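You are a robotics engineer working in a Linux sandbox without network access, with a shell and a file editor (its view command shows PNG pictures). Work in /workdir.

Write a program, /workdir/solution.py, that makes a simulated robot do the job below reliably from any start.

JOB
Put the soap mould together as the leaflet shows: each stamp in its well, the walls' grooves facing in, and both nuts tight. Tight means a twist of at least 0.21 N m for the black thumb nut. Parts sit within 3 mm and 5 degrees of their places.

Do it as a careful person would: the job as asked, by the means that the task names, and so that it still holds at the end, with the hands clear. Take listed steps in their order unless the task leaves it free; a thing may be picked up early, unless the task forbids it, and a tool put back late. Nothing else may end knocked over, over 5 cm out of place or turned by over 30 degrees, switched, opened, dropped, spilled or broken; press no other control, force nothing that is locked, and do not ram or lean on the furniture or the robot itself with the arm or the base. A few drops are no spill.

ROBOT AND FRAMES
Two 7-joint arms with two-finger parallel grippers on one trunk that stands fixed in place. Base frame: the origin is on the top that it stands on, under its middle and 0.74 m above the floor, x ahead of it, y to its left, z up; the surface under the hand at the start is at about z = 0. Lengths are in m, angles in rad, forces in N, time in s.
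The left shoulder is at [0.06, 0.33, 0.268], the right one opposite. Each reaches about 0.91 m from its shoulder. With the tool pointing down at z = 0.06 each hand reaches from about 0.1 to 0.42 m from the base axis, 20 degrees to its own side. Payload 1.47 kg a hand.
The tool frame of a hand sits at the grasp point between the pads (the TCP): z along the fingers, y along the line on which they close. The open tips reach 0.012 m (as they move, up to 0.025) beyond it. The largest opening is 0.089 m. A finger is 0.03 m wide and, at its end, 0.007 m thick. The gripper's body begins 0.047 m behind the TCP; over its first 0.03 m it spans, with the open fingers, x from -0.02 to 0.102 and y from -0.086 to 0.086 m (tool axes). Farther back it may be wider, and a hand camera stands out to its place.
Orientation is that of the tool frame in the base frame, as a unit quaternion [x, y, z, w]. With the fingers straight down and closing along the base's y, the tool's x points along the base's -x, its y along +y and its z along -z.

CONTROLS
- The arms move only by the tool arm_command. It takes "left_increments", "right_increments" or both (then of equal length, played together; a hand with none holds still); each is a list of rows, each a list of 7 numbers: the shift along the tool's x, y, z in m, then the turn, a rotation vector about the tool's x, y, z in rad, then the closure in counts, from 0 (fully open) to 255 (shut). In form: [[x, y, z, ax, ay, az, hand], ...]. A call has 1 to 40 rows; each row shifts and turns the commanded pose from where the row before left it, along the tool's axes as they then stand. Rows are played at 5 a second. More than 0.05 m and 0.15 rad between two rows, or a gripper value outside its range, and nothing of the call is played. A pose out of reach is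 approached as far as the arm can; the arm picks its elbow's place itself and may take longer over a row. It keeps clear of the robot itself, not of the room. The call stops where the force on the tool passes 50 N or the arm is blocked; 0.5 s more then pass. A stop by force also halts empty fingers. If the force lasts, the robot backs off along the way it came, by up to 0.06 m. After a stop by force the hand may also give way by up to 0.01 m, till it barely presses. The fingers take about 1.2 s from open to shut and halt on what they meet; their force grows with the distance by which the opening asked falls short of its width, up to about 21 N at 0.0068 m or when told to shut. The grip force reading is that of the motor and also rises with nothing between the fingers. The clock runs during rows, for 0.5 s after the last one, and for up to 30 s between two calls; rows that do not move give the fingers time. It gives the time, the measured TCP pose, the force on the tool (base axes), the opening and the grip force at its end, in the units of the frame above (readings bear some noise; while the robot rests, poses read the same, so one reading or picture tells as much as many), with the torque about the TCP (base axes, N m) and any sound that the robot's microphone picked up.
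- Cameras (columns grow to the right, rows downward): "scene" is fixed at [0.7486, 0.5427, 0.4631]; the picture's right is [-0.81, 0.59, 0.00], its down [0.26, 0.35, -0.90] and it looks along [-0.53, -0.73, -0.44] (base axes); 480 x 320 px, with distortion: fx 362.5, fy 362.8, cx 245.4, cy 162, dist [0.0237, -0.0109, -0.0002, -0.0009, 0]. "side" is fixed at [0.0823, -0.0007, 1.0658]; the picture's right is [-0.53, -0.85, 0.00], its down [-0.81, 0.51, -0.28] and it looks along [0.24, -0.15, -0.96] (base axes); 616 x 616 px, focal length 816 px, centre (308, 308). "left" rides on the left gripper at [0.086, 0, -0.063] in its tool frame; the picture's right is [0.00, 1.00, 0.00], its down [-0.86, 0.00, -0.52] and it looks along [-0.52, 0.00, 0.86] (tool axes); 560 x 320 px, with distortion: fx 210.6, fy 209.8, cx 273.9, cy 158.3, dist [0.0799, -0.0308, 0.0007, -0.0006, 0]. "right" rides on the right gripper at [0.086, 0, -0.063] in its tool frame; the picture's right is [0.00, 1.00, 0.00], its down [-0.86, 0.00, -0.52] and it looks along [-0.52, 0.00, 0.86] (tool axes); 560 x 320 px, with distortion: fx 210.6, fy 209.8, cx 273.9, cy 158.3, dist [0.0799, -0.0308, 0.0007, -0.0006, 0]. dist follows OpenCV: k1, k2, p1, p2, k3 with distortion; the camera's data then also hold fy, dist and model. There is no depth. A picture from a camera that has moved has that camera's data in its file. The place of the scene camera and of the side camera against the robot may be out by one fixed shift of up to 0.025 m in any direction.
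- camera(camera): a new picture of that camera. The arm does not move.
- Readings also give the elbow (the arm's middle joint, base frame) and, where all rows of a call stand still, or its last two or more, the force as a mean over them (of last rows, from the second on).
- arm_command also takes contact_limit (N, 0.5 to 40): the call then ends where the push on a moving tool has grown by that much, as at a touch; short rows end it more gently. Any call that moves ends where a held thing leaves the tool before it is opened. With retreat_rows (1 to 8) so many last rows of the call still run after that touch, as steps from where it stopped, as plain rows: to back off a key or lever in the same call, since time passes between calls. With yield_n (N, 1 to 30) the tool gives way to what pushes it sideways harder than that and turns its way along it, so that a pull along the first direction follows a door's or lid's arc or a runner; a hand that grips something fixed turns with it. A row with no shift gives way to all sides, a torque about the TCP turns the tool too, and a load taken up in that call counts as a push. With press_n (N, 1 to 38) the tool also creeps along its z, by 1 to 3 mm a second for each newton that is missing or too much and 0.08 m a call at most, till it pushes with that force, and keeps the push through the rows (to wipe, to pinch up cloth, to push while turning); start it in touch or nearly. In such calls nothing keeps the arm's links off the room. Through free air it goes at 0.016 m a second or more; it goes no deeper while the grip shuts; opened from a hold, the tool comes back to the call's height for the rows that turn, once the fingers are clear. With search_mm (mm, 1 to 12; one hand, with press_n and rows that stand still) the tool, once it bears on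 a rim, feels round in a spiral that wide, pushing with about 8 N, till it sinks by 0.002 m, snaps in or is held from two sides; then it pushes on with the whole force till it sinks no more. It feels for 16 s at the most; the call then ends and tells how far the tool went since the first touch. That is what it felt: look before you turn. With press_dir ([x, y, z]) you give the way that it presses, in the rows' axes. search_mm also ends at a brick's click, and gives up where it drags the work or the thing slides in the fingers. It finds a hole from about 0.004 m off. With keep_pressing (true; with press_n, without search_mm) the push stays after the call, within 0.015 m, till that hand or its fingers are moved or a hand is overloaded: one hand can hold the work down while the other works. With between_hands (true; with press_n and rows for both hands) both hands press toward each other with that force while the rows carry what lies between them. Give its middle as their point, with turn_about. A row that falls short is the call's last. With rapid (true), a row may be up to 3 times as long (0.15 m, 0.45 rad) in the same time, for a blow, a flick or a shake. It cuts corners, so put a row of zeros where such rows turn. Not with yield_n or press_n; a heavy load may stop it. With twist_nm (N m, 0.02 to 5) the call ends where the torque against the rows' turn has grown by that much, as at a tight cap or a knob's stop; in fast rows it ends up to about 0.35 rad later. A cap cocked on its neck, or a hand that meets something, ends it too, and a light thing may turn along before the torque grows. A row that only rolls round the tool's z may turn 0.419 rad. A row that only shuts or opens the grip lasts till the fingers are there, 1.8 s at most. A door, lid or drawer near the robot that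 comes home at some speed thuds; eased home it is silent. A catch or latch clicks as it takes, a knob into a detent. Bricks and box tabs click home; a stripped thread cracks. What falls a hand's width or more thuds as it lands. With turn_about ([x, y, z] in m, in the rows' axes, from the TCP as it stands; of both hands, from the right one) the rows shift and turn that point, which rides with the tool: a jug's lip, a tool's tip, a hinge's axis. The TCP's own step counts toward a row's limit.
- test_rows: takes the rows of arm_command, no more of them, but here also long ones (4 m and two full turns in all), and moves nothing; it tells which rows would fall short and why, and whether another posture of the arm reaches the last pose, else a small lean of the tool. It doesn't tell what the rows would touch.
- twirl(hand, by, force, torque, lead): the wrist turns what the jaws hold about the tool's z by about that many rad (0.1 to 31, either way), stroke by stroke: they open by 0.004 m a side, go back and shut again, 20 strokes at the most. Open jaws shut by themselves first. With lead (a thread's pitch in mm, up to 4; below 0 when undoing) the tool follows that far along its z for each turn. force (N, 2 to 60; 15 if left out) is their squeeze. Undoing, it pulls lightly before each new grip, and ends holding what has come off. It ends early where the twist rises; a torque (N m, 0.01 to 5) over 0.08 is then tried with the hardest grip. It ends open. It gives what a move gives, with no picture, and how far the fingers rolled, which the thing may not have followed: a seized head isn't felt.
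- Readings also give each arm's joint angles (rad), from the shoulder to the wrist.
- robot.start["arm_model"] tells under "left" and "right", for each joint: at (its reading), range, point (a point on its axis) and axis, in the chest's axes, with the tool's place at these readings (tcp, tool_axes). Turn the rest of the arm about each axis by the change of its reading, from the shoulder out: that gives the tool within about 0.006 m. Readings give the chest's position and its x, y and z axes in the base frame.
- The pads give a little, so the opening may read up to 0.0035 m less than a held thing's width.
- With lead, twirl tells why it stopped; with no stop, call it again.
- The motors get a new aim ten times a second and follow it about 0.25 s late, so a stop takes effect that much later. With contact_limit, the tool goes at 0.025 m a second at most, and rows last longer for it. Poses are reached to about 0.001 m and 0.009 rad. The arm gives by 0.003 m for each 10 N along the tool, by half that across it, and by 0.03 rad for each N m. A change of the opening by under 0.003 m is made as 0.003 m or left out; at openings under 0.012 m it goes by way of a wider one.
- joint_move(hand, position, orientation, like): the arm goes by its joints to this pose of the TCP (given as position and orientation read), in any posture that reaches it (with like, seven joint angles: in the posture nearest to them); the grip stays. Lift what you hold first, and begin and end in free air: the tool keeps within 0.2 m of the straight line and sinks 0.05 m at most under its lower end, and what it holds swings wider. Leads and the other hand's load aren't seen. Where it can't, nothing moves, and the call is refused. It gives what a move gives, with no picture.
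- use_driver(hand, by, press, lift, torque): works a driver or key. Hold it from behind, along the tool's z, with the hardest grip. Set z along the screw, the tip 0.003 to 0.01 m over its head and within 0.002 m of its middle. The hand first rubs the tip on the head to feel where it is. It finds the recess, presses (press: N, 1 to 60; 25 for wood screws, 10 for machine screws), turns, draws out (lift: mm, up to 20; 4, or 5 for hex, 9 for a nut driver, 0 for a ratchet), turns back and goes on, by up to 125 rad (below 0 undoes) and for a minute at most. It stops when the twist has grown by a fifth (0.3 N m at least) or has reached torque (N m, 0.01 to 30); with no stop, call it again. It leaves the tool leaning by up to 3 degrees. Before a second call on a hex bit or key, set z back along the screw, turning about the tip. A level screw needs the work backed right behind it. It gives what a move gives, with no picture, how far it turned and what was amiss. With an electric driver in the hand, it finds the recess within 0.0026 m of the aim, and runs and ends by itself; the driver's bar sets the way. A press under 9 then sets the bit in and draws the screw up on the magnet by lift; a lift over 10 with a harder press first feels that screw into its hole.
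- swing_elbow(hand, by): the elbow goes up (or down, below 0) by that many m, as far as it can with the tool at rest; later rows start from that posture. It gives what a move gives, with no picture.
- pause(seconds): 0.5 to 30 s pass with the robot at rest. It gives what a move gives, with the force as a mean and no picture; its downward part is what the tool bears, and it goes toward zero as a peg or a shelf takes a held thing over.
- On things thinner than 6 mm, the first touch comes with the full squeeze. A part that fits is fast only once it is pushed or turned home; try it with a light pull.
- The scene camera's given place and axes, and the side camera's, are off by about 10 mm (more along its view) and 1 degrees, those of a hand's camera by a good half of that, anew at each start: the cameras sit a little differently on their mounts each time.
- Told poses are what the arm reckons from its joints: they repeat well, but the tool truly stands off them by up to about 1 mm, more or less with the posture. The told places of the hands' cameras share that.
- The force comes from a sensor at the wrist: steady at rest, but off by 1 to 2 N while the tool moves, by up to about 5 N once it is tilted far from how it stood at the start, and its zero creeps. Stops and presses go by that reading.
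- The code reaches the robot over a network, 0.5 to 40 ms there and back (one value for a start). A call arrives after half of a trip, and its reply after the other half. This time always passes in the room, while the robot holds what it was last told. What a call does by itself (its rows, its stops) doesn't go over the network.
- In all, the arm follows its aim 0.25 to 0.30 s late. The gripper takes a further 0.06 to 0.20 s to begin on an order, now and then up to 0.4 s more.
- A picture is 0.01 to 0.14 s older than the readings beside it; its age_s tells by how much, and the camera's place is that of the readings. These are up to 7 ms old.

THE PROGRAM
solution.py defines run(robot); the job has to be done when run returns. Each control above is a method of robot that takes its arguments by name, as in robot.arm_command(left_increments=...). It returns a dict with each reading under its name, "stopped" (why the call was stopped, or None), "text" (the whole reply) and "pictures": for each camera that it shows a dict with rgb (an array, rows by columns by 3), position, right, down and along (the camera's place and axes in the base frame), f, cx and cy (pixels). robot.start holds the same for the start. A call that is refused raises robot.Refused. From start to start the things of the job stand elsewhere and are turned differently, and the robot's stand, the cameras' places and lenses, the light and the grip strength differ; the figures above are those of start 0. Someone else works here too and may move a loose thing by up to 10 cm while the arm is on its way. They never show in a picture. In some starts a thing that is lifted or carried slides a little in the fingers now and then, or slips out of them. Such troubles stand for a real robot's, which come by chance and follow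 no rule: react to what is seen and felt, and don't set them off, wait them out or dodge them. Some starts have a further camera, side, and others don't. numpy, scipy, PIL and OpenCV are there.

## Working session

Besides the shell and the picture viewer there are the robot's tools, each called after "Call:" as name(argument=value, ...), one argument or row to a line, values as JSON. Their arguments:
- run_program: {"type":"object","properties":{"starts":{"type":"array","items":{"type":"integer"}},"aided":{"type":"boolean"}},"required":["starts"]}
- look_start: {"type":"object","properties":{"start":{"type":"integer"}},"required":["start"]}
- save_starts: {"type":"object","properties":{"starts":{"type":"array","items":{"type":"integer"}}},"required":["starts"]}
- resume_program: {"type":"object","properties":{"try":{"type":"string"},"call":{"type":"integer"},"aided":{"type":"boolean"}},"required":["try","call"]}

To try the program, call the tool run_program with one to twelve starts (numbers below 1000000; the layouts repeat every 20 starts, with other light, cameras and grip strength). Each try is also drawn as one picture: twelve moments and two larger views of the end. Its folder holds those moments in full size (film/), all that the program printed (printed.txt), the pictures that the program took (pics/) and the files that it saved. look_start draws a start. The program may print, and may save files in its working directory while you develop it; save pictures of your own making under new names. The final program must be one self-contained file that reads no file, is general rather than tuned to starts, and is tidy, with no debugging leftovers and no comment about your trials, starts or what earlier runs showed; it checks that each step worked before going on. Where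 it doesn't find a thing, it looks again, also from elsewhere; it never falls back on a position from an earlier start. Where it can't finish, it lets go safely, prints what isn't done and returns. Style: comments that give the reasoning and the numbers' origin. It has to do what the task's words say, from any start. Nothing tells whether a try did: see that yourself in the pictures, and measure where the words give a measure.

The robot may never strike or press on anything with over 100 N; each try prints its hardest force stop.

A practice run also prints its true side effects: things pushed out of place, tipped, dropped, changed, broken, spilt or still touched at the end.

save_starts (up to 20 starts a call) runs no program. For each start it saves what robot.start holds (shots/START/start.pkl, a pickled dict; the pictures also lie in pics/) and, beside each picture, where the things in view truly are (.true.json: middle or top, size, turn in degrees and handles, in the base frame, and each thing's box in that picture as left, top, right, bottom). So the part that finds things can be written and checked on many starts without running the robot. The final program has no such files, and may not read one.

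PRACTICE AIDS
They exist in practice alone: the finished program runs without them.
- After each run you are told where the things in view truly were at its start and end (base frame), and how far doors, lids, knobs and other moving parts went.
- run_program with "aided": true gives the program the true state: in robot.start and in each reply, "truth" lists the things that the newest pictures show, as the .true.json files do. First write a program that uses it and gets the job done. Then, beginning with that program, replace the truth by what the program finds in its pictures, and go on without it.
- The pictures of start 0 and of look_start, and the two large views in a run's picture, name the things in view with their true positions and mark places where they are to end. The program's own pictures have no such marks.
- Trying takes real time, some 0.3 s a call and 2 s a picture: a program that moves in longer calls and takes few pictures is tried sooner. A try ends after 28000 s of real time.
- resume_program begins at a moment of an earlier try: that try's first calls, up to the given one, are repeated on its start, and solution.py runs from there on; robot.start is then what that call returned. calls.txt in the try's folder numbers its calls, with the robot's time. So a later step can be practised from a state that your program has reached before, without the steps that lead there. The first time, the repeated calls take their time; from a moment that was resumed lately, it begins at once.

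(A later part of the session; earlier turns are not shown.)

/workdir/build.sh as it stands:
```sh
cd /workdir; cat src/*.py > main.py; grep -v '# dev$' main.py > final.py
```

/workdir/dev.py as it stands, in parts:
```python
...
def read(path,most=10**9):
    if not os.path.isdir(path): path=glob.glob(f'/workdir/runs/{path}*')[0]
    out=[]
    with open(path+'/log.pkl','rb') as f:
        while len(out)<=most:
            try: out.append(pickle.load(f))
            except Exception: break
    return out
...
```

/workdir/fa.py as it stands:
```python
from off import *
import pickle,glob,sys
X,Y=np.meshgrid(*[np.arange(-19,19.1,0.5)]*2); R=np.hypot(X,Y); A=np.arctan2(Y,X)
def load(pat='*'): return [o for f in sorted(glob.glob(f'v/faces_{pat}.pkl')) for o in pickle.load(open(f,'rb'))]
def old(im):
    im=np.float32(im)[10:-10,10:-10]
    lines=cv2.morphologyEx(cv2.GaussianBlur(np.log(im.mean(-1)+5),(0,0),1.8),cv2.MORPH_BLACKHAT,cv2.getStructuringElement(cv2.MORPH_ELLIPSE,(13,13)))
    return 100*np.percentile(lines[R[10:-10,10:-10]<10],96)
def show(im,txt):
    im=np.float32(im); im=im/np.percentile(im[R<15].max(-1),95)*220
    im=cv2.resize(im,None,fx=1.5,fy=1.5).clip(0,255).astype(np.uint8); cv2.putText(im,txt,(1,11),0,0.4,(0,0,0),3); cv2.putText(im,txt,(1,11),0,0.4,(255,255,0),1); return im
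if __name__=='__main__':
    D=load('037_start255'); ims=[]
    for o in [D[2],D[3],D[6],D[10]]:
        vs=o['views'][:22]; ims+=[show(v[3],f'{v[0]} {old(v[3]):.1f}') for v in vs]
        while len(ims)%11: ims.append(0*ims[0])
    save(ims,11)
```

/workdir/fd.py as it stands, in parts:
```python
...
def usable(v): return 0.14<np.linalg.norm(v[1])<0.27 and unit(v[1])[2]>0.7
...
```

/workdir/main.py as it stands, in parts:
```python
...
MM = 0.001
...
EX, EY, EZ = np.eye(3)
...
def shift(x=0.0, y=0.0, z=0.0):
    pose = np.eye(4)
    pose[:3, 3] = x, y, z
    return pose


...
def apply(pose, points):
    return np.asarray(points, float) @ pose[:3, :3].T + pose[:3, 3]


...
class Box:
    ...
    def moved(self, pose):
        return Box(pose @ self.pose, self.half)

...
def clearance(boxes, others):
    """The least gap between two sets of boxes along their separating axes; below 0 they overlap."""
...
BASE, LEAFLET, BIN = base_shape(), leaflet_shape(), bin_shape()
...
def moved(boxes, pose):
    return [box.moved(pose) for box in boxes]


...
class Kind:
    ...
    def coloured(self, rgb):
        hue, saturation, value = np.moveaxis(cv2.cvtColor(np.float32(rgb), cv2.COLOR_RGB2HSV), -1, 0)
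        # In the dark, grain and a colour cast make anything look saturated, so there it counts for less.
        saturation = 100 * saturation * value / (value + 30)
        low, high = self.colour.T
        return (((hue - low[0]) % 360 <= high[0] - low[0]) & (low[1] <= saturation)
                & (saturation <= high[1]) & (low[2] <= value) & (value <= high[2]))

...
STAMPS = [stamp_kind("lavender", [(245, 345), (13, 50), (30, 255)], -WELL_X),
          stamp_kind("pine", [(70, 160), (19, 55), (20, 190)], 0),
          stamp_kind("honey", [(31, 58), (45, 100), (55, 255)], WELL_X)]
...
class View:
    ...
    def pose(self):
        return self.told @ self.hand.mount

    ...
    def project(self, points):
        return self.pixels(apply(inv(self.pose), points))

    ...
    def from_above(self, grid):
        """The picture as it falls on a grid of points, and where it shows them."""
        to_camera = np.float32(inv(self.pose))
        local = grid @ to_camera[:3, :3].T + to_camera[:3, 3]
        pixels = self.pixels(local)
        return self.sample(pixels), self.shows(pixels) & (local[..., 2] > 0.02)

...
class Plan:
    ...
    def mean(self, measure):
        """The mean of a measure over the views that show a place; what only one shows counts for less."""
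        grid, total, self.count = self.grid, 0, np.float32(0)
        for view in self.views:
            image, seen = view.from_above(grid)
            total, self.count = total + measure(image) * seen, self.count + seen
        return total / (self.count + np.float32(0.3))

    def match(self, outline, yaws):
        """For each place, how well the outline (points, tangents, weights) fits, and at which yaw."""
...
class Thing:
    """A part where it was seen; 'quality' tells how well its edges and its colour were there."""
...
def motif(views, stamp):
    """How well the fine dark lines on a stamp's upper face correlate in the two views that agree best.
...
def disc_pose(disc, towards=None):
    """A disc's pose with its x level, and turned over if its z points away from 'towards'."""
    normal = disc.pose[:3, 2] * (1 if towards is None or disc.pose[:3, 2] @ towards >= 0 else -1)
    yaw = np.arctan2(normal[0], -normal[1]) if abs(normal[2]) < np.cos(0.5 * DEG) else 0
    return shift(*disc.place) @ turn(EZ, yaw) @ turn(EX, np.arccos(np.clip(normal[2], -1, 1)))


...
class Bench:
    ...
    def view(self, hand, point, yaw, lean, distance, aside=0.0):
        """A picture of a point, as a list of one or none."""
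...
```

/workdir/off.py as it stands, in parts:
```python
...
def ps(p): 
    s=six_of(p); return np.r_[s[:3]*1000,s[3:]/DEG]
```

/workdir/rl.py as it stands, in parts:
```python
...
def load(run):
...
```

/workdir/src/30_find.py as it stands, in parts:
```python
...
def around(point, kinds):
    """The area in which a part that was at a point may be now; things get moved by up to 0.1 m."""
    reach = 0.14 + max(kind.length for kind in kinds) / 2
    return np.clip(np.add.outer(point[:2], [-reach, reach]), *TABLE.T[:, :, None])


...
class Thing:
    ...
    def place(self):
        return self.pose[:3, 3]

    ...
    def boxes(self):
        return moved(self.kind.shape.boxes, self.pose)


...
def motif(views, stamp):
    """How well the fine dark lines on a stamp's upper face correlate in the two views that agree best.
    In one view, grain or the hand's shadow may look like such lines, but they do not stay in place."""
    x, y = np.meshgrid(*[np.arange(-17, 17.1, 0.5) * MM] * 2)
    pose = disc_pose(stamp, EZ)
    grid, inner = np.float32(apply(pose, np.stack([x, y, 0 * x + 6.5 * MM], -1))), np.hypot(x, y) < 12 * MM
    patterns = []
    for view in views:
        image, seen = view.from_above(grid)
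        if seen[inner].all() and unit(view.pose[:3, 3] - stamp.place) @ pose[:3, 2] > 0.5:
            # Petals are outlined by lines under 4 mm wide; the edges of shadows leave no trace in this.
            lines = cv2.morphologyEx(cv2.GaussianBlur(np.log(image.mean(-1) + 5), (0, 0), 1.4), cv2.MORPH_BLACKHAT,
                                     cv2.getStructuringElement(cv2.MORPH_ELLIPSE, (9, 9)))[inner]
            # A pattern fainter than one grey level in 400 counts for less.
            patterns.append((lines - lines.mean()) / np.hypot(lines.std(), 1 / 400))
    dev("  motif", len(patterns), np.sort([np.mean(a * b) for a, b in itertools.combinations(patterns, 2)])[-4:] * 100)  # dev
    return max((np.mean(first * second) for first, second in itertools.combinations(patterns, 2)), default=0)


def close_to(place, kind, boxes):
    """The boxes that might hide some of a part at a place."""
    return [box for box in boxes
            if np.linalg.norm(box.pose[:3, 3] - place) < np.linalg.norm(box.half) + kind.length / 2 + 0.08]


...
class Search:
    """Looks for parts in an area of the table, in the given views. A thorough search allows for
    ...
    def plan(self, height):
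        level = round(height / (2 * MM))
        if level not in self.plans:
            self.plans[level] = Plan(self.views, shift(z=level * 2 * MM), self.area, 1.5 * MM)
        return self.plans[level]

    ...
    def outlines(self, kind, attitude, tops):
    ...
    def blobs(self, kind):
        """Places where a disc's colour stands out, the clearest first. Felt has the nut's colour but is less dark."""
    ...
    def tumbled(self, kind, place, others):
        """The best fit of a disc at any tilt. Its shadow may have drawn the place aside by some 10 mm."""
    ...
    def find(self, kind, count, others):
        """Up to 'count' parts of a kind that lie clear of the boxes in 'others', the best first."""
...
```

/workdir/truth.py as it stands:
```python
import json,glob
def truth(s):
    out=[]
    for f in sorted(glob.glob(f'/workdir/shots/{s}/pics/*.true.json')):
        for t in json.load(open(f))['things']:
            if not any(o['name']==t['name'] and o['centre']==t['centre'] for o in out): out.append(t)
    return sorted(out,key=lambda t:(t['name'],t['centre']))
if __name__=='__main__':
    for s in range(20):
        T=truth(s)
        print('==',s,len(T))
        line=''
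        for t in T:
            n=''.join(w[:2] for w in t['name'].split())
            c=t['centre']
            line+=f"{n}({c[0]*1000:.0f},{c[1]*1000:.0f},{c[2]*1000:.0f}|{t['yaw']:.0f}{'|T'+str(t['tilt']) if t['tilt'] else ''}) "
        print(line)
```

```bash
cd /workdir && sed -n 95,141p src/30_find.py; sed -n 184,373p src/30_find.py
```

```text
class Thing:
    """A part where it was seen; 'quality' tells how well its edges and its colour were there."""

    def __init__(self, kind, pose, quality=1.0, count=0.0):
        self.kind, self.pose, self.quality, self.count = kind, pose, quality, count
        self.failures = 0

    @property
    def place(self):
        return self.pose[:3, 3]

    @property
    def tilt(self):
        return np.arccos(min(abs(self.pose[2, 2]), 1))

    @property
    def underside(self):
        return self.place[2] - self.kind.below_middle(self.pose)

    def boxes(self):
        return moved(self.kind.shape.boxes, self.pose)


def nearest_views(views, point, most=6):
    """The closest views that show a point, all of one hand, as the arms disagree by a little."""
    views = sorted((view for view in views if view.shows(view.project(point[None]), 10)[0]
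                    and (point - view.pose[:3, 3]) @ view.pose[:3, 2] > 0),
                   key=lambda view: np.linalg.norm(view.pose[:3, 3] - point))
    by_hand = [[view for view in views if view.hand is hand][:most] for hand in {view.hand for view in views}]
    return max(by_hand, default=[],
               key=lambda some: sum(np.linalg.norm(view.pose[:3, 3] - point) ** -2 for view in some))


def colour_share(views, kind, pose, others=()):
    # The points lie under the top of a part that stands, and in the middle of one that lies on its side.
    points = apply(pose, kind.core * [1, 1, pose[2, 2] ** 2])
    points = points[points[:, 2] >= np.median(points[:, 2]) - 2 * MM]
    hits = []
    for view in views:
        pixels = view.project(points)
        keep = view.shows(pixels)
        for box in others:
            keep &= ~box.hides(points, view.pose[:3, 3])
        hits += list(kind.coloured(view.sample(pixels[None]))[0, keep])
    return np.mean(hits) if hits else 0.0


def rests(kind):
    """The ways a part may lie, the likelier first: its attitudes and the heights of its top.

    It lies on the table or on the felt of the tray or rack, 8 mm higher; the bar also on its
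    supports. Discs that are tilted or on edge are tried from wherever their colour shows.
    """
    floors = np.array([16, 8, 0] if kind is BAR else [8, 0]) * MM
    attitudes = [np.eye(4)] + ([turn(EX, np.pi / 2)] if kind.height > kind.width else [])
    return [(attitude, floors + 2 * kind.below_middle(attitude)) for attitude in attitudes]


def mean_at(volume, offsets):
    """For each cell, the mean of the cells at these offsets from it."""
    total = np.zeros_like(volume)
    for offset in offsets:
        here, there = (tuple(slice(max(way * cells, 0), count + min(way * cells, 0))
                             for cells, count in zip(offset, volume.shape)) for way in (-1, 1))
        total[here] += volume[there]
    return total / len(offsets)


class Search:
    """Looks for parts in an area of the table, in the given views. A thorough search allows for
    parts that have fallen, and may lie at any slant on the mould or on each other."""

    def __init__(self, views, area=TABLE, thorough=False):
        self.views, self.area, self.thorough, self.plans = views, area, thorough, {}

    def plan(self, height):
        level = round(height / (2 * MM))
        if level not in self.plans:
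            self.plans[level] = Plan(self.views, shift(z=level * 2 * MM), self.area, 1.5 * MM)
        return self.plans[level]

    def colours(self, kind, plan, radius):
        return cv2.GaussianBlur(plan.mean(kind.coloured), (0, 0), radius / plan.pitch)

    def outlines(self, kind, attitude, tops):
        down = shift(z=-kind.below_middle(attitude)) @ attitude
        yaws = [0] if kind.round else np.arange(0, np.pi, 6 * MM / kind.length)
        starts = []
        for top in tops:
            plan = self.plan(top)
            score, yaw = plan.match(kind.shape.outline(down), yaws)
            colour = np.minimum(1, 2 * self.colours(kind, plan, 6 * MM if kind.round else 1.5 * MM))
            starts += [(score, shift(z=top - pose[2, 3]) @ pose @ down)
                       for score, pose in plan.peaks(score * colour, yaw, 0.2, 8)]
        return [pose for _, pose in sorted(starts, key=lambda start: -start[0])]

    def blobs(self, kind):
        """Places where a disc's colour stands out, the clearest first. Felt has the nut's colour but is less dark."""
        peaks = []
        for height in (0.016, 0.044, 0.06, 0.086) if self.thorough else (0.016,):
            plan = self.plan(height)
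            score = self.colours(kind, plan, 6 * MM)
            if kind is NUT:
                bright = plan.mean(lambda image: np.log(image.max(-1) + 10))
                inner, outer = (cv2.GaussianBlur(bright, (0, 0), radius / plan.pitch) for radius in (6 * MM, 18 * MM))
                score = score * (outer - inner) * (plan.count > 1)
            else:
                score = score - self.colours(kind, plan, 18 * MM)
            peaks += plan.peaks(score, 0 * score, 0.08, 8)
        return [pose for _, pose in sorted(peaks, key=lambda peak: -peak[0])]

    def tumbled(self, kind, place, others):
        """The best fit of a disc at any tilt. Its shadow may have drawn the place aside by some 10 mm."""
        views, spread = nearest_views(self.views, place), [6 * MM] * 3 + [15 * DEG] * 3
        others = close_to(place, kind, others)

        def best(places, tilts):
            starts = [shift(*place) @ turn(EZ, yaw * DEG) @ turn(EX, tilt * DEG) @ twin for twin in kind.twins
                      for place in places for tilt, turns in tilts for yaw in 45 * np.arange(turns)]
            fits = sorted((fit(views[:4], kind.shape, start, spread, (5, 3.5, 2.5), others) for start in starts),
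                          key=lambda found: -found.support)
            return max((examine(views, kind, found.pose, spread, others, (3, 2, 1.5)) for found in fits[:3]),
                       key=lambda thing: thing.quality)

        thing = best([place], ((0, 1), (25, 8), (55, 8), (90, 4)))
        if self.thorough and DOUBTFUL < thing.quality < SURE:
            ring = [place + apply(turn(EZ, yaw * DEG), 9 * MM * EX) for yaw in range(0, 360, 60)]
            thing = max(thing, best(ring, ((0, 1), (90, 4))), key=lambda thing: thing.quality)
        return thing

    def strewn(self, kind, others):
        """Poses at any slant in which a long part would explain edges in the views: three long ones,
        which unlike the table's grain do not go on beyond it, and one across each end."""
        cell = np.array([4, 3, 3]) * MM
        plans = [Plan(self.views, shift(z=z), self.area, cell[1], 0.3) for z in np.arange(0, 0.115, cell[0])]
        stack = np.array([plan.edges * np.minimum(1, 2 * cv2.dilate(plan.mean(kind.coloured), None))
                          for plan in plans], np.complex64)
        places = np.array([plan.grid for plan in plans])
        for box in others:
            stack[box.grown(2 * MM).holds(places)] = 0

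        def cells(points):
            return np.int32((points[..., [2, 0, 1]] / cell).round())

        def along(edges, way):
            return -(edges * np.complex64(np.exp(-2j * np.arctan2(way[1], way[0])))).real

        inner = np.linspace(-0.42, 0.42, 13) * kind.length
        beyond = np.outer([-1, 1], kind.length / 2 + np.array([0.01, 0.02, 0.03])).ravel()
        section = np.array([(0, a, b) for a in (-0.5, 0.5) for b in (-0.5, 0.5)]) * kind.size
        starts = []
        for yaw, slope in itertools.product(np.arange(0, np.pi, 9 * MM / kind.length), np.arange(-36, 37, 4) * DEG):
            heading = turn(EZ, yaw) @ turn(EY, slope)
            axis = heading[:3, 0]
            lengthwise = along(stack, axis)
            lines = mean_at(lengthwise, cells(np.outer(inner, axis)))
            if lines.max() < 0.25:      # most directions have no long edge at all
                continue
            lines -= 0.7 * np.maximum(0, mean_at(lengthwise, cells(np.outer(beyond, axis))))
            for roll in np.arange(0, 180, 15) * DEG:
                attitude = heading @ turn(EX, roll)
                *sides, top = sorted(apply(attitude, section), key=lambda corner: corner[2])[1:]
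                score = mean_at(lines, cells(np.array(sides + [top])))
                likely = np.argwhere(score >= 0.75 * score.max())
                across = max(sides - top, key=lambda way: np.hypot(*way[:2]))
                ends = np.array([top + t * across + end * kind.length * axis
                                 for t in (0.25, 0.5, 0.75) for end in (-0.5, 0.5)])
                ends = (likely[:, None] + cells(ends)).clip(0, np.array(stack.shape) - 1)
                weight = np.hypot(*across[:2]) / 0.065
                score = (score[tuple(likely.T)] + weight * along(stack[tuple(ends.T)], across).mean(0)) / (1 + weight)
                starts.append((score.max(), shift(*places[tuple(likely[score.argmax()])]) @ attitude))
        kept = []
        for _, pose in sorted(starts, key=lambda start: -start[0]):
            if len(kept) < 30 and all(distance(pose, other, 0.04) > 0.014 for other in kept):
                kept.append(pose)
        return kept

    def slanted(self, kind, starts, others):
        """The best fits of a long part from rough poses. Its parallel edges let a fit catch on the
        wrong ones, so the better fits are nudged in every way until they get no better."""
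        spread = [8 * MM, 4 * MM, 4 * MM, 10 * DEG, 3 * DEG, 3 * DEG]
        nudges = [step(size * way) for way in np.diag([7 * MM, 4 * MM, 4 * MM, 15 * DEG, 3 * DEG, 3 * DEG])
                  for size in (-2, -1, 1, 2)]

        def tried(starts):
            things = [examine(nearest_views(self.views, start[:3, 3], 4), kind, start, spread, others,
                              (5, 3.5, 2.5, 1.5)) for start in starts]
            return sorted(things, key=lambda thing: -thing.quality)

        for thing in tried(starts)[:5]:
            for _ in range(4):
                better = tried(thing.pose @ nudge for nudge in nudges)[0]
                if better.quality < thing.quality + 0.02:
                    break
                thing = better
            yield thing

    def find(self, kind, count, others):
        """Up to 'count' parts of a kind that lie clear of the boxes in 'others', the best first."""
        found = []

        def free(thing):
            if not self.thorough:
                return clearance(thing.boxes(), others) > -3 * MM and -6 * MM < thing.underside < 0.03
            # The boxes have no grooves, slots or corners for a fallen part to get into, so some overlap is allowed.
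            inside = np.any([box.holds(apply(thing.pose, kind.core)) for box in others], 0)
            return inside.mean() < 0.3 and -6 * MM < thing.underside < 0.1

        def best(least):
            kept = []
            for thing in sorted(found, key=lambda thing: -thing.quality):
                if thing.quality > least and all(clearance(thing.boxes(), other.boxes()) > -3 * MM for other in kept):
                    kept.append(thing)
            return kept[:count]

        for attitude, tops in rests(kind):
            if len(best(SURE)) < count:
                tilt = 15 * DEG if kind.round else 4 * DEG
                starts = [start for start in self.outlines(kind, attitude, tops) if free(Thing(kind, start))]
                found += filter(free, (examine(nearest_views(self.views, start[:3, 3]), kind, start,
                                               [4 * MM] * 3 + [tilt] * 3, others) for start in starts[:2 * count + 4]))
        if kind.round and (self.thorough or len(best(SURE)) < count):
            sure = [box for thing in best(SURE) for box in thing.boxes()]
            places = [pose[:3, 3] for pose in self.blobs(kind) if clearance([Box(pose, [MM] * 3)], others + sure) > 0]
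            most = count + (8 if self.thorough else 2)
            found += filter(free, (self.tumbled(kind, place, others) for place in places[:most]))
        elif self.thorough:
            found += filter(free, self.slanted(kind, self.strewn(kind, others), others))
        self.found = found  # dev
        return best(DOUBTFUL)


def disc_pose(disc, towards=None):
    """A disc's pose with its x level, and turned over if its z points away from 'towards'."""
    normal = disc.pose[:3, 2] * (1 if towards is None or disc.pose[:3, 2] @ towards >= 0 else -1)
    yaw = np.arctan2(normal[0], -normal[1]) if abs(normal[2]) < np.cos(0.5 * DEG) else 0
    return shift(*disc.place) @ turn(EZ, yaw) @ turn(EX, np.arccos(np.clip(normal[2], -1, 1)))
```

```bash
cd /workdir && cat rl.py; cat fd.py; ls v/faces_* | wc -l; sed -n 1,80p src/20_view.py
```

```text
# views of a run with its mounts
from off import *
from truth import truth
import re,glob
def load(run):
    log,H,V=views_of(run); B={}
    def P(g):
        x=np.array(g,float); M=shift(*x[:3]*MM); M[:3,:3]=Rotation.from_euler('xyz',x[3:],degrees=True).as_matrix(); return M
    pat=r'<(\S+) (\S+) (\S+)\|r(\S+) p(\S+) y(\S+)>'
    for l in open(glob.glob(f'runs/{run}*')[0]+'/dev.txt'):
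        m=re.match(r'\d+ base (\w+) '+pat+r' .* mount '+pat,l)
        if m: B[m.group(1)]=P(m.groups()[1:7]); H[m.group(1)].mount=P(m.groups()[7:])
    W={}
    for n in V:
        for v in V[n]: v.mask_fingers(); W[v.call]=v
    return log,H,W,B
from fb import *
def feat(im,s,k,r,hp):
    h=hat(im,s,k)*100
    if hp: h=h-cv2.GaussianBlur(h*(R<r+1),(0,0),hp)/np.maximum(1e-6,cv2.GaussianBlur(np.float32(R<r+1),(0,0),hp))
    h=h[R<r]; return h-h.mean()
def agree(F,floor):
    F=np.array(F); F=F/np.hypot(F.std(1),floor)[:,None]; C=F@F.T/F.shape[1]
    return C[np.triu_indices(len(F),1)].mean()
def usable(v): return 0.14<np.linalg.norm(v[1])<0.27 and unit(v[1])[2]>0.7
if __name__=='__main__':
 for s,k,r,hp in ((1.8,13,12,0),(1.8,9,12,0),(1.4,9,12,0),(1.8,13,12,4),(1.8,9,12,4),(2.2,13,12,4),(1.8,13,11,3)):
  FS=[(o,[feat(v[3],s,k,r,hp) for v in o['views'] if usable(v)]) for o in D]
  for floor in (0.1,0.25):
    line=f's{s} k{k} r{r} hp{hp} f{floor}'.ljust(24)
    for n in (2,3,6):
        res={'pos':[],'well':[],'plain':[]}
        for o,F in FS:
            for i in range(len(F)-n+1): res[o['kind'] if o['kind'] in res else 'pos'].append(agree(F[i:i+n],floor))
        line+=f" | {n}: {np.percentile(res['pos'],[0,2,10,50])} {np.percentile(res['well'],[95,100])} {max(res['plain']):.2f}"
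    print(line)
24

# --------------------------------------------------------------------------------------
# Pictures and edge fits
# --------------------------------------------------------------------------------------

MOUNT_SPREAD = [8 * MM] * 3 + [1 * DEG] * 3     # a hand's camera is off by "a good half" of 10 mm and 1 degree


class View:
    """A picture of a hand camera. Its pose follows that hand's calibration."""

    def __init__(self, picture, hand):
        self.hand, self.opening = hand, hand.opening
        axes = np.array([picture["right"], picture["down"], picture["along"]], float).T
        # The place comes from the tool's reading, since moves are reckoned in that; the picture's
        # axes have more digits than the tool's quaternion.
        self.tool = shift(*hand.pose[:3, 3])
        self.tool[:3, :3] = Rotation.from_matrix(axes @ CAMERA_IN_TOOL[:3, :3].T).as_matrix()
        self.told = self.tool @ CAMERA_IN_TOOL
        self.focal = np.float32([picture["f"], picture.get("fy", picture["f"])])
        self.centre = np.float32([picture["cx"], picture["cy"]])
        self.dist = np.float32(picture.get("dist", np.zeros(5)))
        self.rgb = cv2.GaussianBlur(np.asarray(picture["rgb"], np.float32), (0, 0), 0.6)
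        self.mask_fingers()

    @property
    def pose(self):
        return self.told @ self.hand.mount

    def pixels(self, local):
        """Pixels of points given in the camera's frame."""
        depth = np.maximum(local[..., 2], 1e-3)
        x, y = local[..., 0] / depth, local[..., 1] / depth
        k1, k2, p1, p2, k3 = self.dist
        r2 = np.minimum(x * x + y * y, 2.6)     # past the corners the polynomial folds back
        gain = 1 + r2 * (k1 + r2 * (k2 + r2 * k3))
        bent = [x * gain + 2 * p1 * x * y + p2 * (r2 + 2 * x * x),
                y * gain + p1 * (r2 + 2 * y * y) + 2 * p2 * x * y]
        return np.stack(bent, -1) * self.focal + self.centre

    def project(self, points):
        return self.pixels(apply(inv(self.pose), points))

    def shows(self, pixels, border=3):
        """Which pixels lie in the picture and beside the fingers."""
        inner = np.clip(pixels, border, np.array(self.rgb.shape[1::-1]) - 1 - border)
        columns, rows = np.moveaxis(np.int32(inner.round()), -1, 0)
        return (inner == pixels).all(-1) & (self.fingers[rows, columns] == 0)

    def sample(self, pixels):
        pixels = pixels.astype(np.float32)
        return cv2.remap(self.rgb, pixels[..., 0], pixels[..., 1], cv2.INTER_LINEAR, borderMode=cv2.BORDER_REPLICATE)

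    def mask_fingers(self):
        self.fingers = np.zeros(self.rgb.shape[:2], np.uint8)
        to_camera = inv(CAMERA_IN_TOOL @ self.hand.mount)
        for box in finger_boxes(self.opening):
            corners = self.pixels(apply(to_camera, box.grown(0.7 * MM).corners()))
            cv2.fillConvexPoly(self.fingers, cv2.convexHull(np.int32(corners.round())), 1)

    def from_above(self, grid):
        """The picture as it falls on a grid of points, and where it shows them."""
        to_camera = np.float32(inv(self.pose))
        local = grid @ to_camera[:3, :3].T + to_camera[:3, 3]
        pixels = self.pixels(local)
        return self.sample(pixels), self.shows(pixels) & (local[..., 2] > 0.02)

    def edge_offsets(self, pixels, normals, reach):
        """For each pixel, how far along its normal the best edge lies, and how strong that is."""
        steps = np.arange(-reach - 1.0, reach + 1.01, 0.5)
        line = pixels[:, None] + steps[:, None] * normals[:, None]
        along = normals[:, None, ::-1] * [1, -1]
        profile = sum(self.sample(line + k * along) for k in (-1, 0, 1)) / 3
        slope = np.linalg.norm(profile[:, 2:] - profile[:, :-2], axis=2)
        before, here, after = slope[:, :-2], slope[:, 1:-1], slope[:, 2:]
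        steps = steps[2:-2]
        nearness = np.exp(-(steps / reach) ** 2)
        merit = np.sqrt(here) * nearness * ((here >= before) & (here > after))
        best = np.arange(len(pixels)), merit.argmax(1)
        curve = np.minimum(before[best] - 2 * here[best] + after[best], -1e-6)
```

```bash
cd /workdir && export OMP_NUM_THREADS=1 OPENBLAS_NUM_THREADS=1; cat > ff.py <<'E'
# patches of the flip test -> v/flip.pkl
from rl import *
import pickle
x,y=np.meshgrid(*[np.arange(-19,19.1,0.5)*MM]*2)
pat=r'<(\S+) (\S+) (\S+)\|r(\S+) p(\S+) y(\S+)>'
def P(g):
    x=np.array(g,float); M=shift(*x[:3]*MM); M[:3,:3]=Rotation.from_euler('xyz',x[3:],degrees=True).as_matrix(); return M
out=[]
for d in sorted(glob.glob('runs/039_start*')):
    run=d[5:]; log,H,W,B=load(run); calls=sorted(W); ns=[]; where='locate'
    for l in open(d+'/dev.txt'):
        if ' check ' in l: where='check'
        if ' measure ' in l: where='locate'
        m=re.match(r'(\d+) +motif (\d+)',l)
        if m: ns.append(int(m.group(2)))
        m=re.match(r'(\d+) FACE (\w+) stamp '+pat+r' (\w+)',l)
        if m:
            c=int(m.group(1)); pose=disc_pose(Thing(STAMPS[0],P(m.groups()[2:8])),EZ); plain=m.group(9)=='plain' or (run[-3:],c) in (('264',511),('266',154))
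            vs=[W[k] for k in calls if k<=c][-ns[-1]:]
            out.append(dict(run=run,call=c,kind=m.group(2),plain=plain,first=ns[0],where=where,pose=pose,views=[(v.call,v.pose[:3,3]-pose[:3,3],v.project(pose[None,:3,3])[0],np.float32(v.from_above(np.float32(apply(pose,np.stack([x,y,0*x+6.5*MM],-1))))[0])) for v in vs])); ns=[]
    del log,W
pickle.dump(out,open('v/flip.pkl','wb')); print(len(out))
rows=[]
for o in out:
    if (o['run'][-3:],o['call']) in (('264',511),('266',154),('264',336),('269',157),('269',139),('269',272),('255',218),('266',174),('264',625)):
        ims=[]
        for v in o['views'][:7]:
            g=v[3].mean(-1); m=np.median(g[np.hypot(x,y)<12*MM]); ims.append(cv2.resize(np.uint8((128+(g/m-1)*700).clip(0,255)),None,fx=1.7,fy=1.7))
        while len(ims)<7: ims.append(0*ims[0])
        r=np.hstack(ims); cv2.putText(r,f"{o['run'][-3:]} {o['call']} {'plain' if o['plain'] else 'motif'}",(2,12),0,0.4,255,1); rows.append(r)
cv2.imwrite('v/a.png',np.vstack(rows))
E
time python ff.py
```

```text
112
real	0m7.093s
user	0m5.473s
sys	0m1.242s
```

View /workdir/v/a.png

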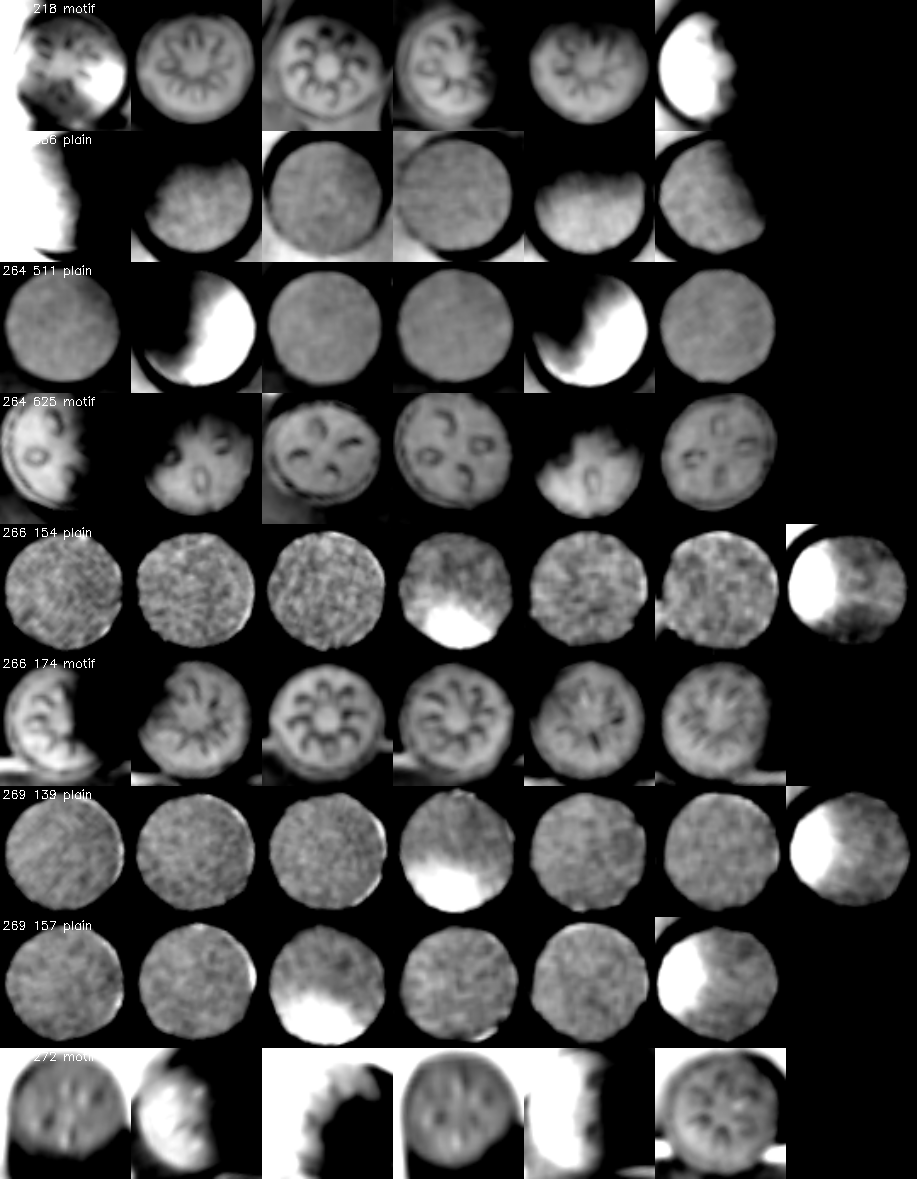

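```bash
cd /workdir && export OMP_NUM_THREADS=1 OPENBLAS_NUM_THREADS=1; cat > fg.py <<'E'
import pickle,numpy as np,cv2,itertools
np.set_printoptions(precision=2,suppress=True)
D=pickle.load(open('v/flip.pkl','rb'))
x,y=np.meshgrid(*[np.arange(-19,19.1,0.5)]*2); R=np.hypot(x,y)
rng=np.random.default_rng(0)
def spoil(im,blur,noise):
    im=np.float32(im)
    if blur: im=cv2.GaussianBlur(im,(0,0),blur)
    n=cv2.GaussianBlur(rng.normal(size=im.shape[:2]),(0,0),1.5); return np.float32((im+(noise*n/n.std())[...,None]).clip(0,255))
def pat(im,floor=1/400):
    l=cv2.morphologyEx(cv2.GaussianBlur(np.log(im.mean(-1)+5),(0,0),1.4),cv2.MORPH_BLACKHAT,cv2.getStructuringElement(cv2.MORPH_ELLIPSE,(9,9)))[R<12]
    return (l-l.mean())/np.hypot(l.std(),floor)
def pairs(F): return np.sort([np.mean(a*b) for a,b in itertools.combinations(F,2)])
S={'max':lambda c:c[-1],'top3':lambda c:c[-3:].mean(),'half':lambda c:c[len(c)//2:].mean(),'third':lambda c:c[2*len(c)//3:].mean(),'mean':lambda c:c.mean()}
if __name__=='__main__':
  for blur,noise in ((0,0),(2,0),(1.5,1.0)):
    print('blur',blur,'noise',noise)
    FS=[(o,[pat(spoil(v[3],blur,noise)) for v in o['views']]) for o in D]
    for name,f in S.items():
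        line=name.ljust(6)
        for n in (2,3,6):
            neg=[f(pairs(c)) for o,F in FS if o['plain'] for c in ([F[i:i+n] for i in range(len(F)-n+1)] if n<6 else [F])]
            pos=[f(pairs(F if n==6 else F[:n])) for o,F in FS if not o['plain'] and (len(F)>=6 if n==6 else o['first']==n)]
            line+=f" | {n}: plain({len(neg)}) {np.percentile(neg,[50,90,100])} motif({len(pos)}) {np.percentile(pos,[0,25,50])}"
        print(line)
E
python fg.py; cat fb.py | head -30
```

```text
blur 0 noise 0
max    | 2: plain(213) [0.   0.07 0.24] motif(37) [0.08 0.29 0.42] | 3: plain(175) [0.03 0.12 0.24] motif(37) [0.27 0.44 0.51] | 6: plain(38) [0.12 0.23 0.32] motif(9) [0.58 0.63 0.8 ]
top3   | 2: plain(213) [0.   0.07 0.24] motif(37) [0.08 0.29 0.42] | 3: plain(175) [-0.    0.04  0.11] motif(37) [0.22 0.33 0.39] | 6: plain(38) [0.08 0.16 0.22] motif(9) [0.48 0.6  0.68]
half   | 2: plain(213) [0.   0.07 0.24] motif(37) [0.08 0.29 0.42] | 3: plain(175) [0.01 0.08 0.14] motif(37) [0.25 0.38 0.45] | 6: plain(38) [0.04 0.09 0.13] motif(9) [0.33 0.43 0.45]
third  | 2: plain(213) [0.   0.07 0.24] motif(37) [0.08 0.29 0.42] | 3: plain(175) [0.03 0.12 0.24] motif(37) [0.27 0.44 0.51] | 6: plain(38) [0.06 0.12 0.18] motif(9) [0.4  0.55 0.56]
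mean   | 2: plain(213) [0.   0.07 0.24] motif(37) [0.08 0.29 0.42] | 3: plain(175) [-0.    0.04  0.11] motif(37) [0.22 0.33 0.39] | 6: plain(38) [0.   0.03 0.07] motif(9) [0.2  0.25 0.28]
blur 2 noise 0
max    | 2: plain(213) [-0.    0.05  0.2 ] motif(37) [-0.01  0.18  0.27] | 3: plain(175) [0.02 0.1  0.2 ] motif(37) [0.18 0.34 0.43] | 6: plain(38) [0.06 0.17 0.29] motif(9) [0.5  0.59 0.75]
top3   | 2: plain(213) [-0.    0.05  0.2 ] motif(37) [-0.01  0.18  0.27] | 3: plain(175) [0.   0.04 0.09] motif(37) [0.13 0.24 0.31] | 6: plain(38) [0.04 0.13 0.2 ] motif(9) [0.41 0.49 0.63]
half   | 2: plain(213) [-0.    0.05  0.2 ] motif(37) [-0.01  0.18  0.27] | 3: plain(175) [0.01 0.07 0.13] motif(37) [0.15 0.27 0.36] | 6: plain(38) [0.02 0.08 0.11] motif(9) [0.21 0.37 0.42]
third  | 2: plain(213) [-0.    0.05  0.2 ] motif(37) [-0.01  0.18  0.27] | 3: plain(175) [0.02 0.1  0.2 ] motif(37) [0.18 0.34 0.43] | 6: plain(38) [0.03 0.1  0.15] motif(9) [0.29 0.43 0.54]
mean   | 2: plain(213) [-0.    0.05  0.2 ] motif(37) [-0.01  0.18  0.27] | 3: plain(175) [0.   0.04 0.09] motif(37) [0.13 0.24 0.31] | 6: plain(38) [0.   0.03 0.05] motif(9) [0.13 0.2  0.25]
blur 1.5 noise 1.0
max    | 2: plain(213) [-0.    0.09  0.4 ] motif(37) [-0.04  0.21  0.29] | 3: plain(175) [0.05 0.14 0.4 ] motif(37) [0.19 0.31 0.42] | 6: plain(38) [0.11 0.26 0.48] motif(9) [0.43 0.57 0.77]
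top3   | 2: plain(213) [-0.    0.09  0.4 ] motif(37) [-0.04  0.21  0.29] | 3: plain(175) [0.01 0.05 0.15] motif(37) [0.11 0.22 0.29] | 6: plain(38) [0.09 0.18 0.23] motif(9) [0.35 0.48 0.64]
half   | 2: plain(213) [-0.    0.09  0.4 ] motif(37) [-0.04  0.21  0.29] | 3: plain(175) [0.03 0.09 0.22] motif(37) [0.16 0.26 0.34] | 6: plain(38) [0.04 0.08 0.16] motif(9) [0.26 0.37 0.39]
third  | 2: plain(213) [-0.    0.09  0.4 ] motif(37) [-0.04  0.21  0.29] | 3: plain(175) [0.05 0.14 0.4 ] motif(37) [0.19 0.31 0.42] | 6: plain(38) [0.06 0.11 0.2 ] motif(9) [0.32 0.45 0.51]
mean   | 2: plain(213) [-0.    0.09  0.4 ] motif(37) [-0.04  0.21  0.29] | 3: plain(175) [0.01 0.05 0.15] motif(37) [0.11 0.22 0.29] | 6: plain(38) [0.   0.03 0.09] motif(9) [0.14 0.21 0.27]
from fa import *
D=load()
for o in D:
    if o['run'].endswith('255') and o['kind'].startswith('lav') and o['where']=='seat' and o['views'][0][0]==202: o['kind']='plain'
def hat(im,s,k): return cv2.morphologyEx(cv2.GaussianBlur(np.log(np.float32(im).mean(-1)+5),(0,0),s),cv2.MORPH_BLACKHAT,cv2.getStructuringElement(cv2.MORPH_ELLIPSE,(k,k)))
def sector(im,s=1.8,k=13,r0=4,r1=11,half=45,q=0,top=100):
    h=hat(im,s,k); ring=(R>r0)&(R<r1)
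    return 100*np.percentile([np.percentile(h[ring&(np.cos(A-a)>np.cos(half*DEG))],top) for a in np.arange(0,360,30)*DEG],q)
M={'old':old}
for s,k in ((1.8,13),(1.4,9),(1.8,9),(1.2,7)):
  for half,q in ((45,0),(45,25),(45,50),(60,0),(90,0)):
    M[f's{s} k{k} h{half} q{q}']=lambda im,s=s,k=k,half=half,q=q: sector(im,s,k,half=half,q=q)
def clean(v):
    im=np.float32(v[3]); return np.linalg.norm(v[1])>0.14
if __name__=='__main__':
  pos=[v[3] for o in D if 'stamp' in o['kind'] for v in o['views'] if clean(v)][::2]
  neg=[v[3] for o in D if o['kind']=='well' for v in o['views'] if clean(v)]
  pl=[v[3] for o in D if o['kind']=='plain' for v in o['views']]
  print(len(pos),len(neg),len(pl))
  for n,f in M.items():
    p,g,l=(np.array([f(i) for i in S]) for S in (pos,neg,pl))
    print(n.ljust(18),np.percentile(p,[1,3,10,50]),np.percentile(g,[50,80,90,95]),np.sort(l)[-3:])
```

```bash
cd /workdir && export OMP_NUM_THREADS=1 OPENBLAS_NUM_THREADS=1; cat > fh.py <<'E'
import fd
from fg import *
f=lambda c:c[int(0.6*len(c)):].mean()
for blur,noise in ((0,0),(2,0),(1.5,1.0)):
    print('blur',blur,'noise',noise)
    FS=[(o,[pat(spoil(v[3],blur,noise)) for v in o['views']]) for o in D]
    GS=[(o,[pat(spoil(v[3],blur,noise)) for v in o['views'] if fd.usable(v)]) for o in fd.D if 'stamp' in o['kind']]
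    for n in (2,3,6):
        neg=[f(pairs(c)) for o,F in FS if o['plain'] for c in ([F[i:i+n] for i in range(len(F)-n+1)] if n<6 else [F])]
        pos=[f(pairs(F if n==6 else F[:n])) for o,F in FS if not o['plain'] and (len(F)>=6 if n==6 else o['first']==n)]
        old=[f(pairs(F[i:i+n])) for o,F in GS for i in range(len(F)-n+1)]
        print(f"  {n}: plain({len(neg)}) {np.percentile(neg,[50,90,99,100])} motif({len(pos)}) {np.percentile(pos,[0,25,50])} old({len(old)}) {np.percentile(old,[0,0.5,2,10,50])}")
E
python fh.py
```

```text
blur 0 noise 0
  2: plain(213) [0.   0.07 0.15 0.24] motif(37) [0.08 0.29 0.42] old(1350) [-0.08 -0.05  0.01  0.13  0.52]
  3: plain(175) [0.01 0.08 0.12 0.14] motif(37) [0.25 0.38 0.45] old(1159) [0.01 0.07 0.16 0.28 0.56]
  6: plain(38) [0.05 0.1  0.14 0.17] motif(9) [0.38 0.51 0.53] old(685) [0.16 0.28 0.34 0.46 0.71]
blur 2 noise 0
  2: plain(213) [-0.    0.05  0.15  0.2 ] motif(37) [-0.01  0.18  0.27] old(1350) [-0.12 -0.07 -0.03  0.07  0.44]
  3: plain(175) [0.01 0.07 0.12 0.13] motif(37) [0.15 0.27 0.36] old(1159) [-0.04  0.01  0.1   0.2   0.49]
  6: plain(38) [0.02 0.09 0.13 0.13] motif(9) [0.26 0.41 0.49] old(685) [0.17 0.23 0.28 0.38 0.66]
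blur 1.5 noise 1.0
  2: plain(213) [-0.    0.08  0.17  0.35] motif(37) [0.05 0.19 0.28] old(1350) [-0.17 -0.06 -0.02  0.07  0.42]
  3: plain(175) [0.01 0.07 0.16 0.23] motif(37) [0.14 0.27 0.34] old(1159) [-0.01  0.03  0.09  0.21  0.47]
  6: plain(38) [0.05 0.1  0.12 0.13] motif(9) [0.23 0.45 0.48] old(685) [0.12 0.22 0.26 0.37 0.63]
```

```bash
cd /workdir && export OMP_NUM_THREADS=1 OPENBLAS_NUM_THREADS=1; grep -n "PLAIN" src/*.py; python - <<'E'
p='src/30_find.py'
s=open(p).read()
old=s[s.index('    """How well the fine dark lines'):s.index('    x, y = np.meshgrid(*[np.arange(-17')]
new='''    """How well the fine dark lines on a stamp's upper face correlate from view to view. In one view,
    grain or the hand's shadow may look like such lines, but they do not stay in place."""
'''
s=s.replace(old,new)
old=s[s.index('    dev("  motif"'):s.index('\n\ndef close_to')]
new='''    # A shadow may hide the motif and a single pair may agree by chance, so the better two fifths of the pairs count.
    pairs = sorted(np.mean(first * second) for first, second in itertools.combinations(patterns, 2)) or [0]
    dev("  motif", len(patterns), np.mean(pairs[3 * len(pairs) // 5:]))  # dev
    return np.mean(pairs[3 * len(pairs) // 5:])
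'''
s=s.replace(old,new); open(p,'w').write(s)
E
sh build.sh; cat > t63.py <<'E'
from rl import *
log,H,W,B=load('039_start261')
vs=[W[k] for k in sorted(W) if 504<k<=518]; print([v.call for v in vs])
kind=STAMPS[2]; pt=np.array([.340,-.169,.02]); S=Search(vs,around(pt,[kind]),thorough=True)
print([ps(p)[:3] for p in S.blobs(kind)][:12])
pl=S.plan(0.044); c=pl.mean(kind.coloured)
print([ps(p)[:3] for p in S.outlines(kind,np.eye(4),[0.045])])
cv2.imwrite('v/a.png',np.vstack([np.hstack([np.uint8(v.rgb[...,::-1]) for v in vs[:2]]),np.hstack([np.uint8(np.repeat(kind.coloured(v.rgb)[...,None],3,2)*255) for v in vs[:2]])]))
E
python t63.py
```

```text
src/30_find.py:9:PLAIN = 0.25        # two views of a motif correlate by 0.3 to 0.9, those of a plain face by up to 0.15
src/60_job.py:254:            plain = (thing.tilt < 35 * DEG and motif(views, thing) < PLAIN
src/60_job.py:255:                     and motif(views + self.circle(views[0].hand, thing.place), thing) < PLAIN)
[509, 512, 515, 518]
[array([ 339.5, -168. ,   44. ]), array([ 339.5, -168. ,   60. ]), array([ 336.5, -165. ,   16. ]), array([ 407., -327.,   86.]), array([ 497., -243.,   44.]), array([ 482. , -235.5,   60. ]), array([ 392., -327.,   60.]), array([ 467., -234.,   44.]), array([ 489.5, -247.5,   16. ]), array([ 387.5, -295.5,   86. ]), array([ 315.5, -157.5,   86. ]), array([ 339.5, -192. ,   86. ])]
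[array([ 338.  , -166.5 ,   37.75])]
```

View /workdir/v/a.png

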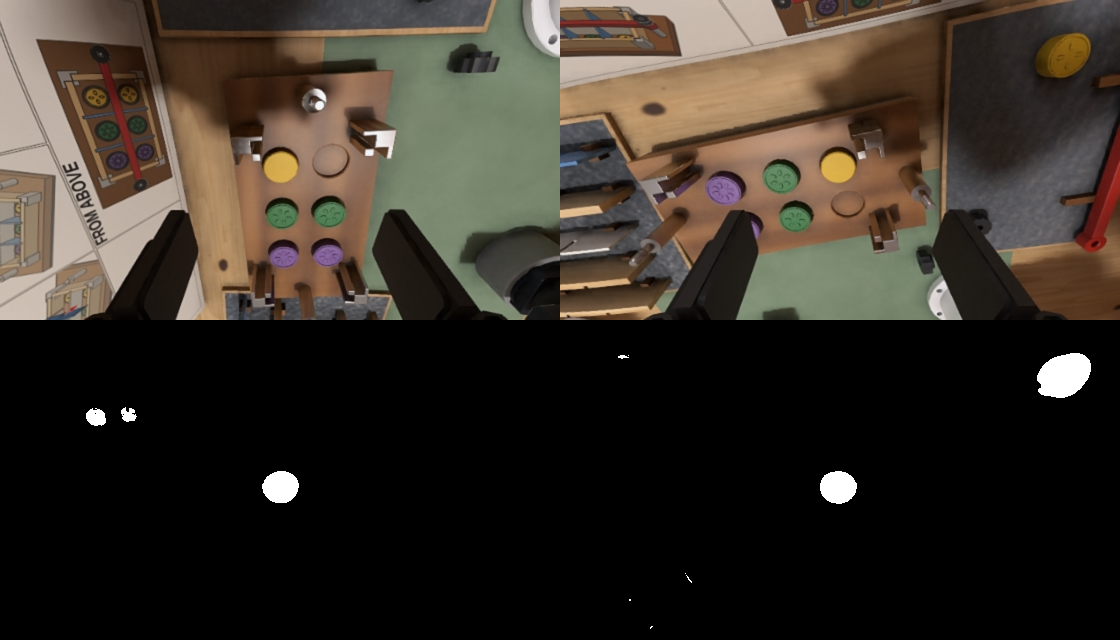

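```bash
cd /workdir && export OMP_NUM_THREADS=1 OPENBLAS_NUM_THREADS=1; sed -i 's/^PLAIN = 0.25 .*/PLAIN = 0.2         # views from all round correlate by 0.3 to 0.9 on a motif, by up to 0.17 on a plain face/' src/30_find.py; sh build.sh; cat > t63.py <<'E'
from rl import *
log,H,W,B=load('039_start261')
vs=[W[k] for k in sorted(W) if 504<k<=518]; print([v.call for v in vs])
kind=STAMPS[2]; pt=np.array([.340,-.169,.02]); S=Search(vs,around(pt,[kind]),thorough=True)
b=B[vs[0].hand.name]; others=moved(BASE.boxes[:-1],b)+[box for k in STAMPS[:2] for s in k.seats for box in moved(k.shape.boxes,b@s)]
for p in S.blobs(kind)[:3]:
    t=S.tumbled(kind,p[:3,3],others); print(ps(p)[:3],clearance([Box(p,[MM]*3)],others),ps(t.pose),t.quality)
for z in (36,38,40,42,44):
    t=S.tumbled(kind,np.array([339.5,-168,z])*MM,others); print(z,ps(t.pose),t.quality)
print([(ps(t.pose),t.quality) for t in S.find(kind,1,others)]); print([(ps(t.pose),t.quality) for t in S.found])
E
python t63.py; sed -n 1,30p src/30_find.py
```

```text
[509, 512, 515, 518]
[ 339.5 -168.    44. ] 0.014999999999999996 [ 338.36 -167.52   32.74   -1.18    0.28  135.48] 0.9191857309983851
[ 339.5 -168.    60. ] 0.019783539779293112 [ 341.36 -167.88   50.3    16.25   13.14   88.55] 0.2557853214006227
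[ 336.5 -165.    16. ] -0.013000000000000001 [ 338.36 -167.5    32.74   -0.41   -0.84   -0.19] 0.9188547196006648
36 [ 338.36 -167.51   32.74   -0.46   -0.81   -0.  ] 0.9174988406028264
38 [ 338.37 -167.51   32.75   -0.48   -0.84   -0.  ] 0.9186407700795892
40 [ 338.36 -167.51   32.75   -0.48   -0.84   -0.  ] 0.9189592865056008
42 [ 338.36 -167.51   32.75    0.24   -1.02  -90.2 ] 0.917880524909554
44 [ 338.36 -167.52   32.74   -1.18    0.28  135.48] 0.9191857309983643
[(array([ 495.51, -240.43,   45.23,   48.73,   48.31,   80.14]), np.float64(0.38264230664773424))]
[(array([ 341.36, -167.88,   50.3 ,   16.25,   13.14,   88.55]), np.float64(0.2557853214006227)), (array([ 404.25, -334.95,   76.83,   21.24,  -10.87,  -44.79]), np.float64(0.3306908961713471)), (array([ 495.51, -240.43,   45.23,   48.73,   48.31,   80.14]), np.float64(0.38264230664773424)), (array([ 479.4 , -235.82,   58.89,   88.5 ,   -0.67,   -0.68]), np.float64(0.26929927713783613)), (array([ 391.92, -335.24,   49.55,   55.12,   -0.05,   -0.03]), np.float64(0.2741420355395067)), (array([ 466.65, -235.49,   45.96,   40.69,   42.75,   83.47]), np.float64(0.19838732531950282)), (array([ 488.86, -255.55,   16.9 ,   36.53,   45.79,   85.97]), np.float64(0.16600179635703247)), (array([ 388.18, -293.39,   87.86,   41.07,   40.16,   82.85]), np.float64(0.09660472234913711))]


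# --------------------------------------------------------------------------------------
# Finding things
# --------------------------------------------------------------------------------------

TABLE = np.array([[0.05, 0.62], [-0.72, 0.66]])     # the ranges of x and y that the hands reach
SURE, PLAUSIBLE, DOUBTFUL = 0.6, 0.45, 0.3      # for the share of a thing's edges that are seen
PLAIN = 0.2         # views from all round correlate by 0.3 to 0.9 on a motif, by up to 0.17 on a plain face
LEVEL = [8 * MM, 8 * MM, 0.3 * MM, 0.1 * DEG, 0.1 * DEG, 3 * DEG]   # spread of what stands on the table


def levelled(pose, height):
    return shift(*pose[:2, 3], height) @ turn(EZ, yaw_of(pose))


def squared(pose):
    """The nearest pose that has one of its axes upright."""
    up = pose[2, :3]
    axis = np.sign(up) * (np.arange(3) == abs(up).argmax())
    return pose @ turn(unit(np.cross(axis, up)), np.arccos(min(axis @ up, 1)))


def around(point, kinds):
    """The area in which a part that was at a point may be now; things get moved by up to 0.1 m."""
    reach = 0.14 + max(kind.length for kind in kinds) / 2
    return np.clip(np.add.outer(point[:2], [-reach, reach]), *TABLE.T[:, :, None])


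def find_base(views, area=TABLE):
```

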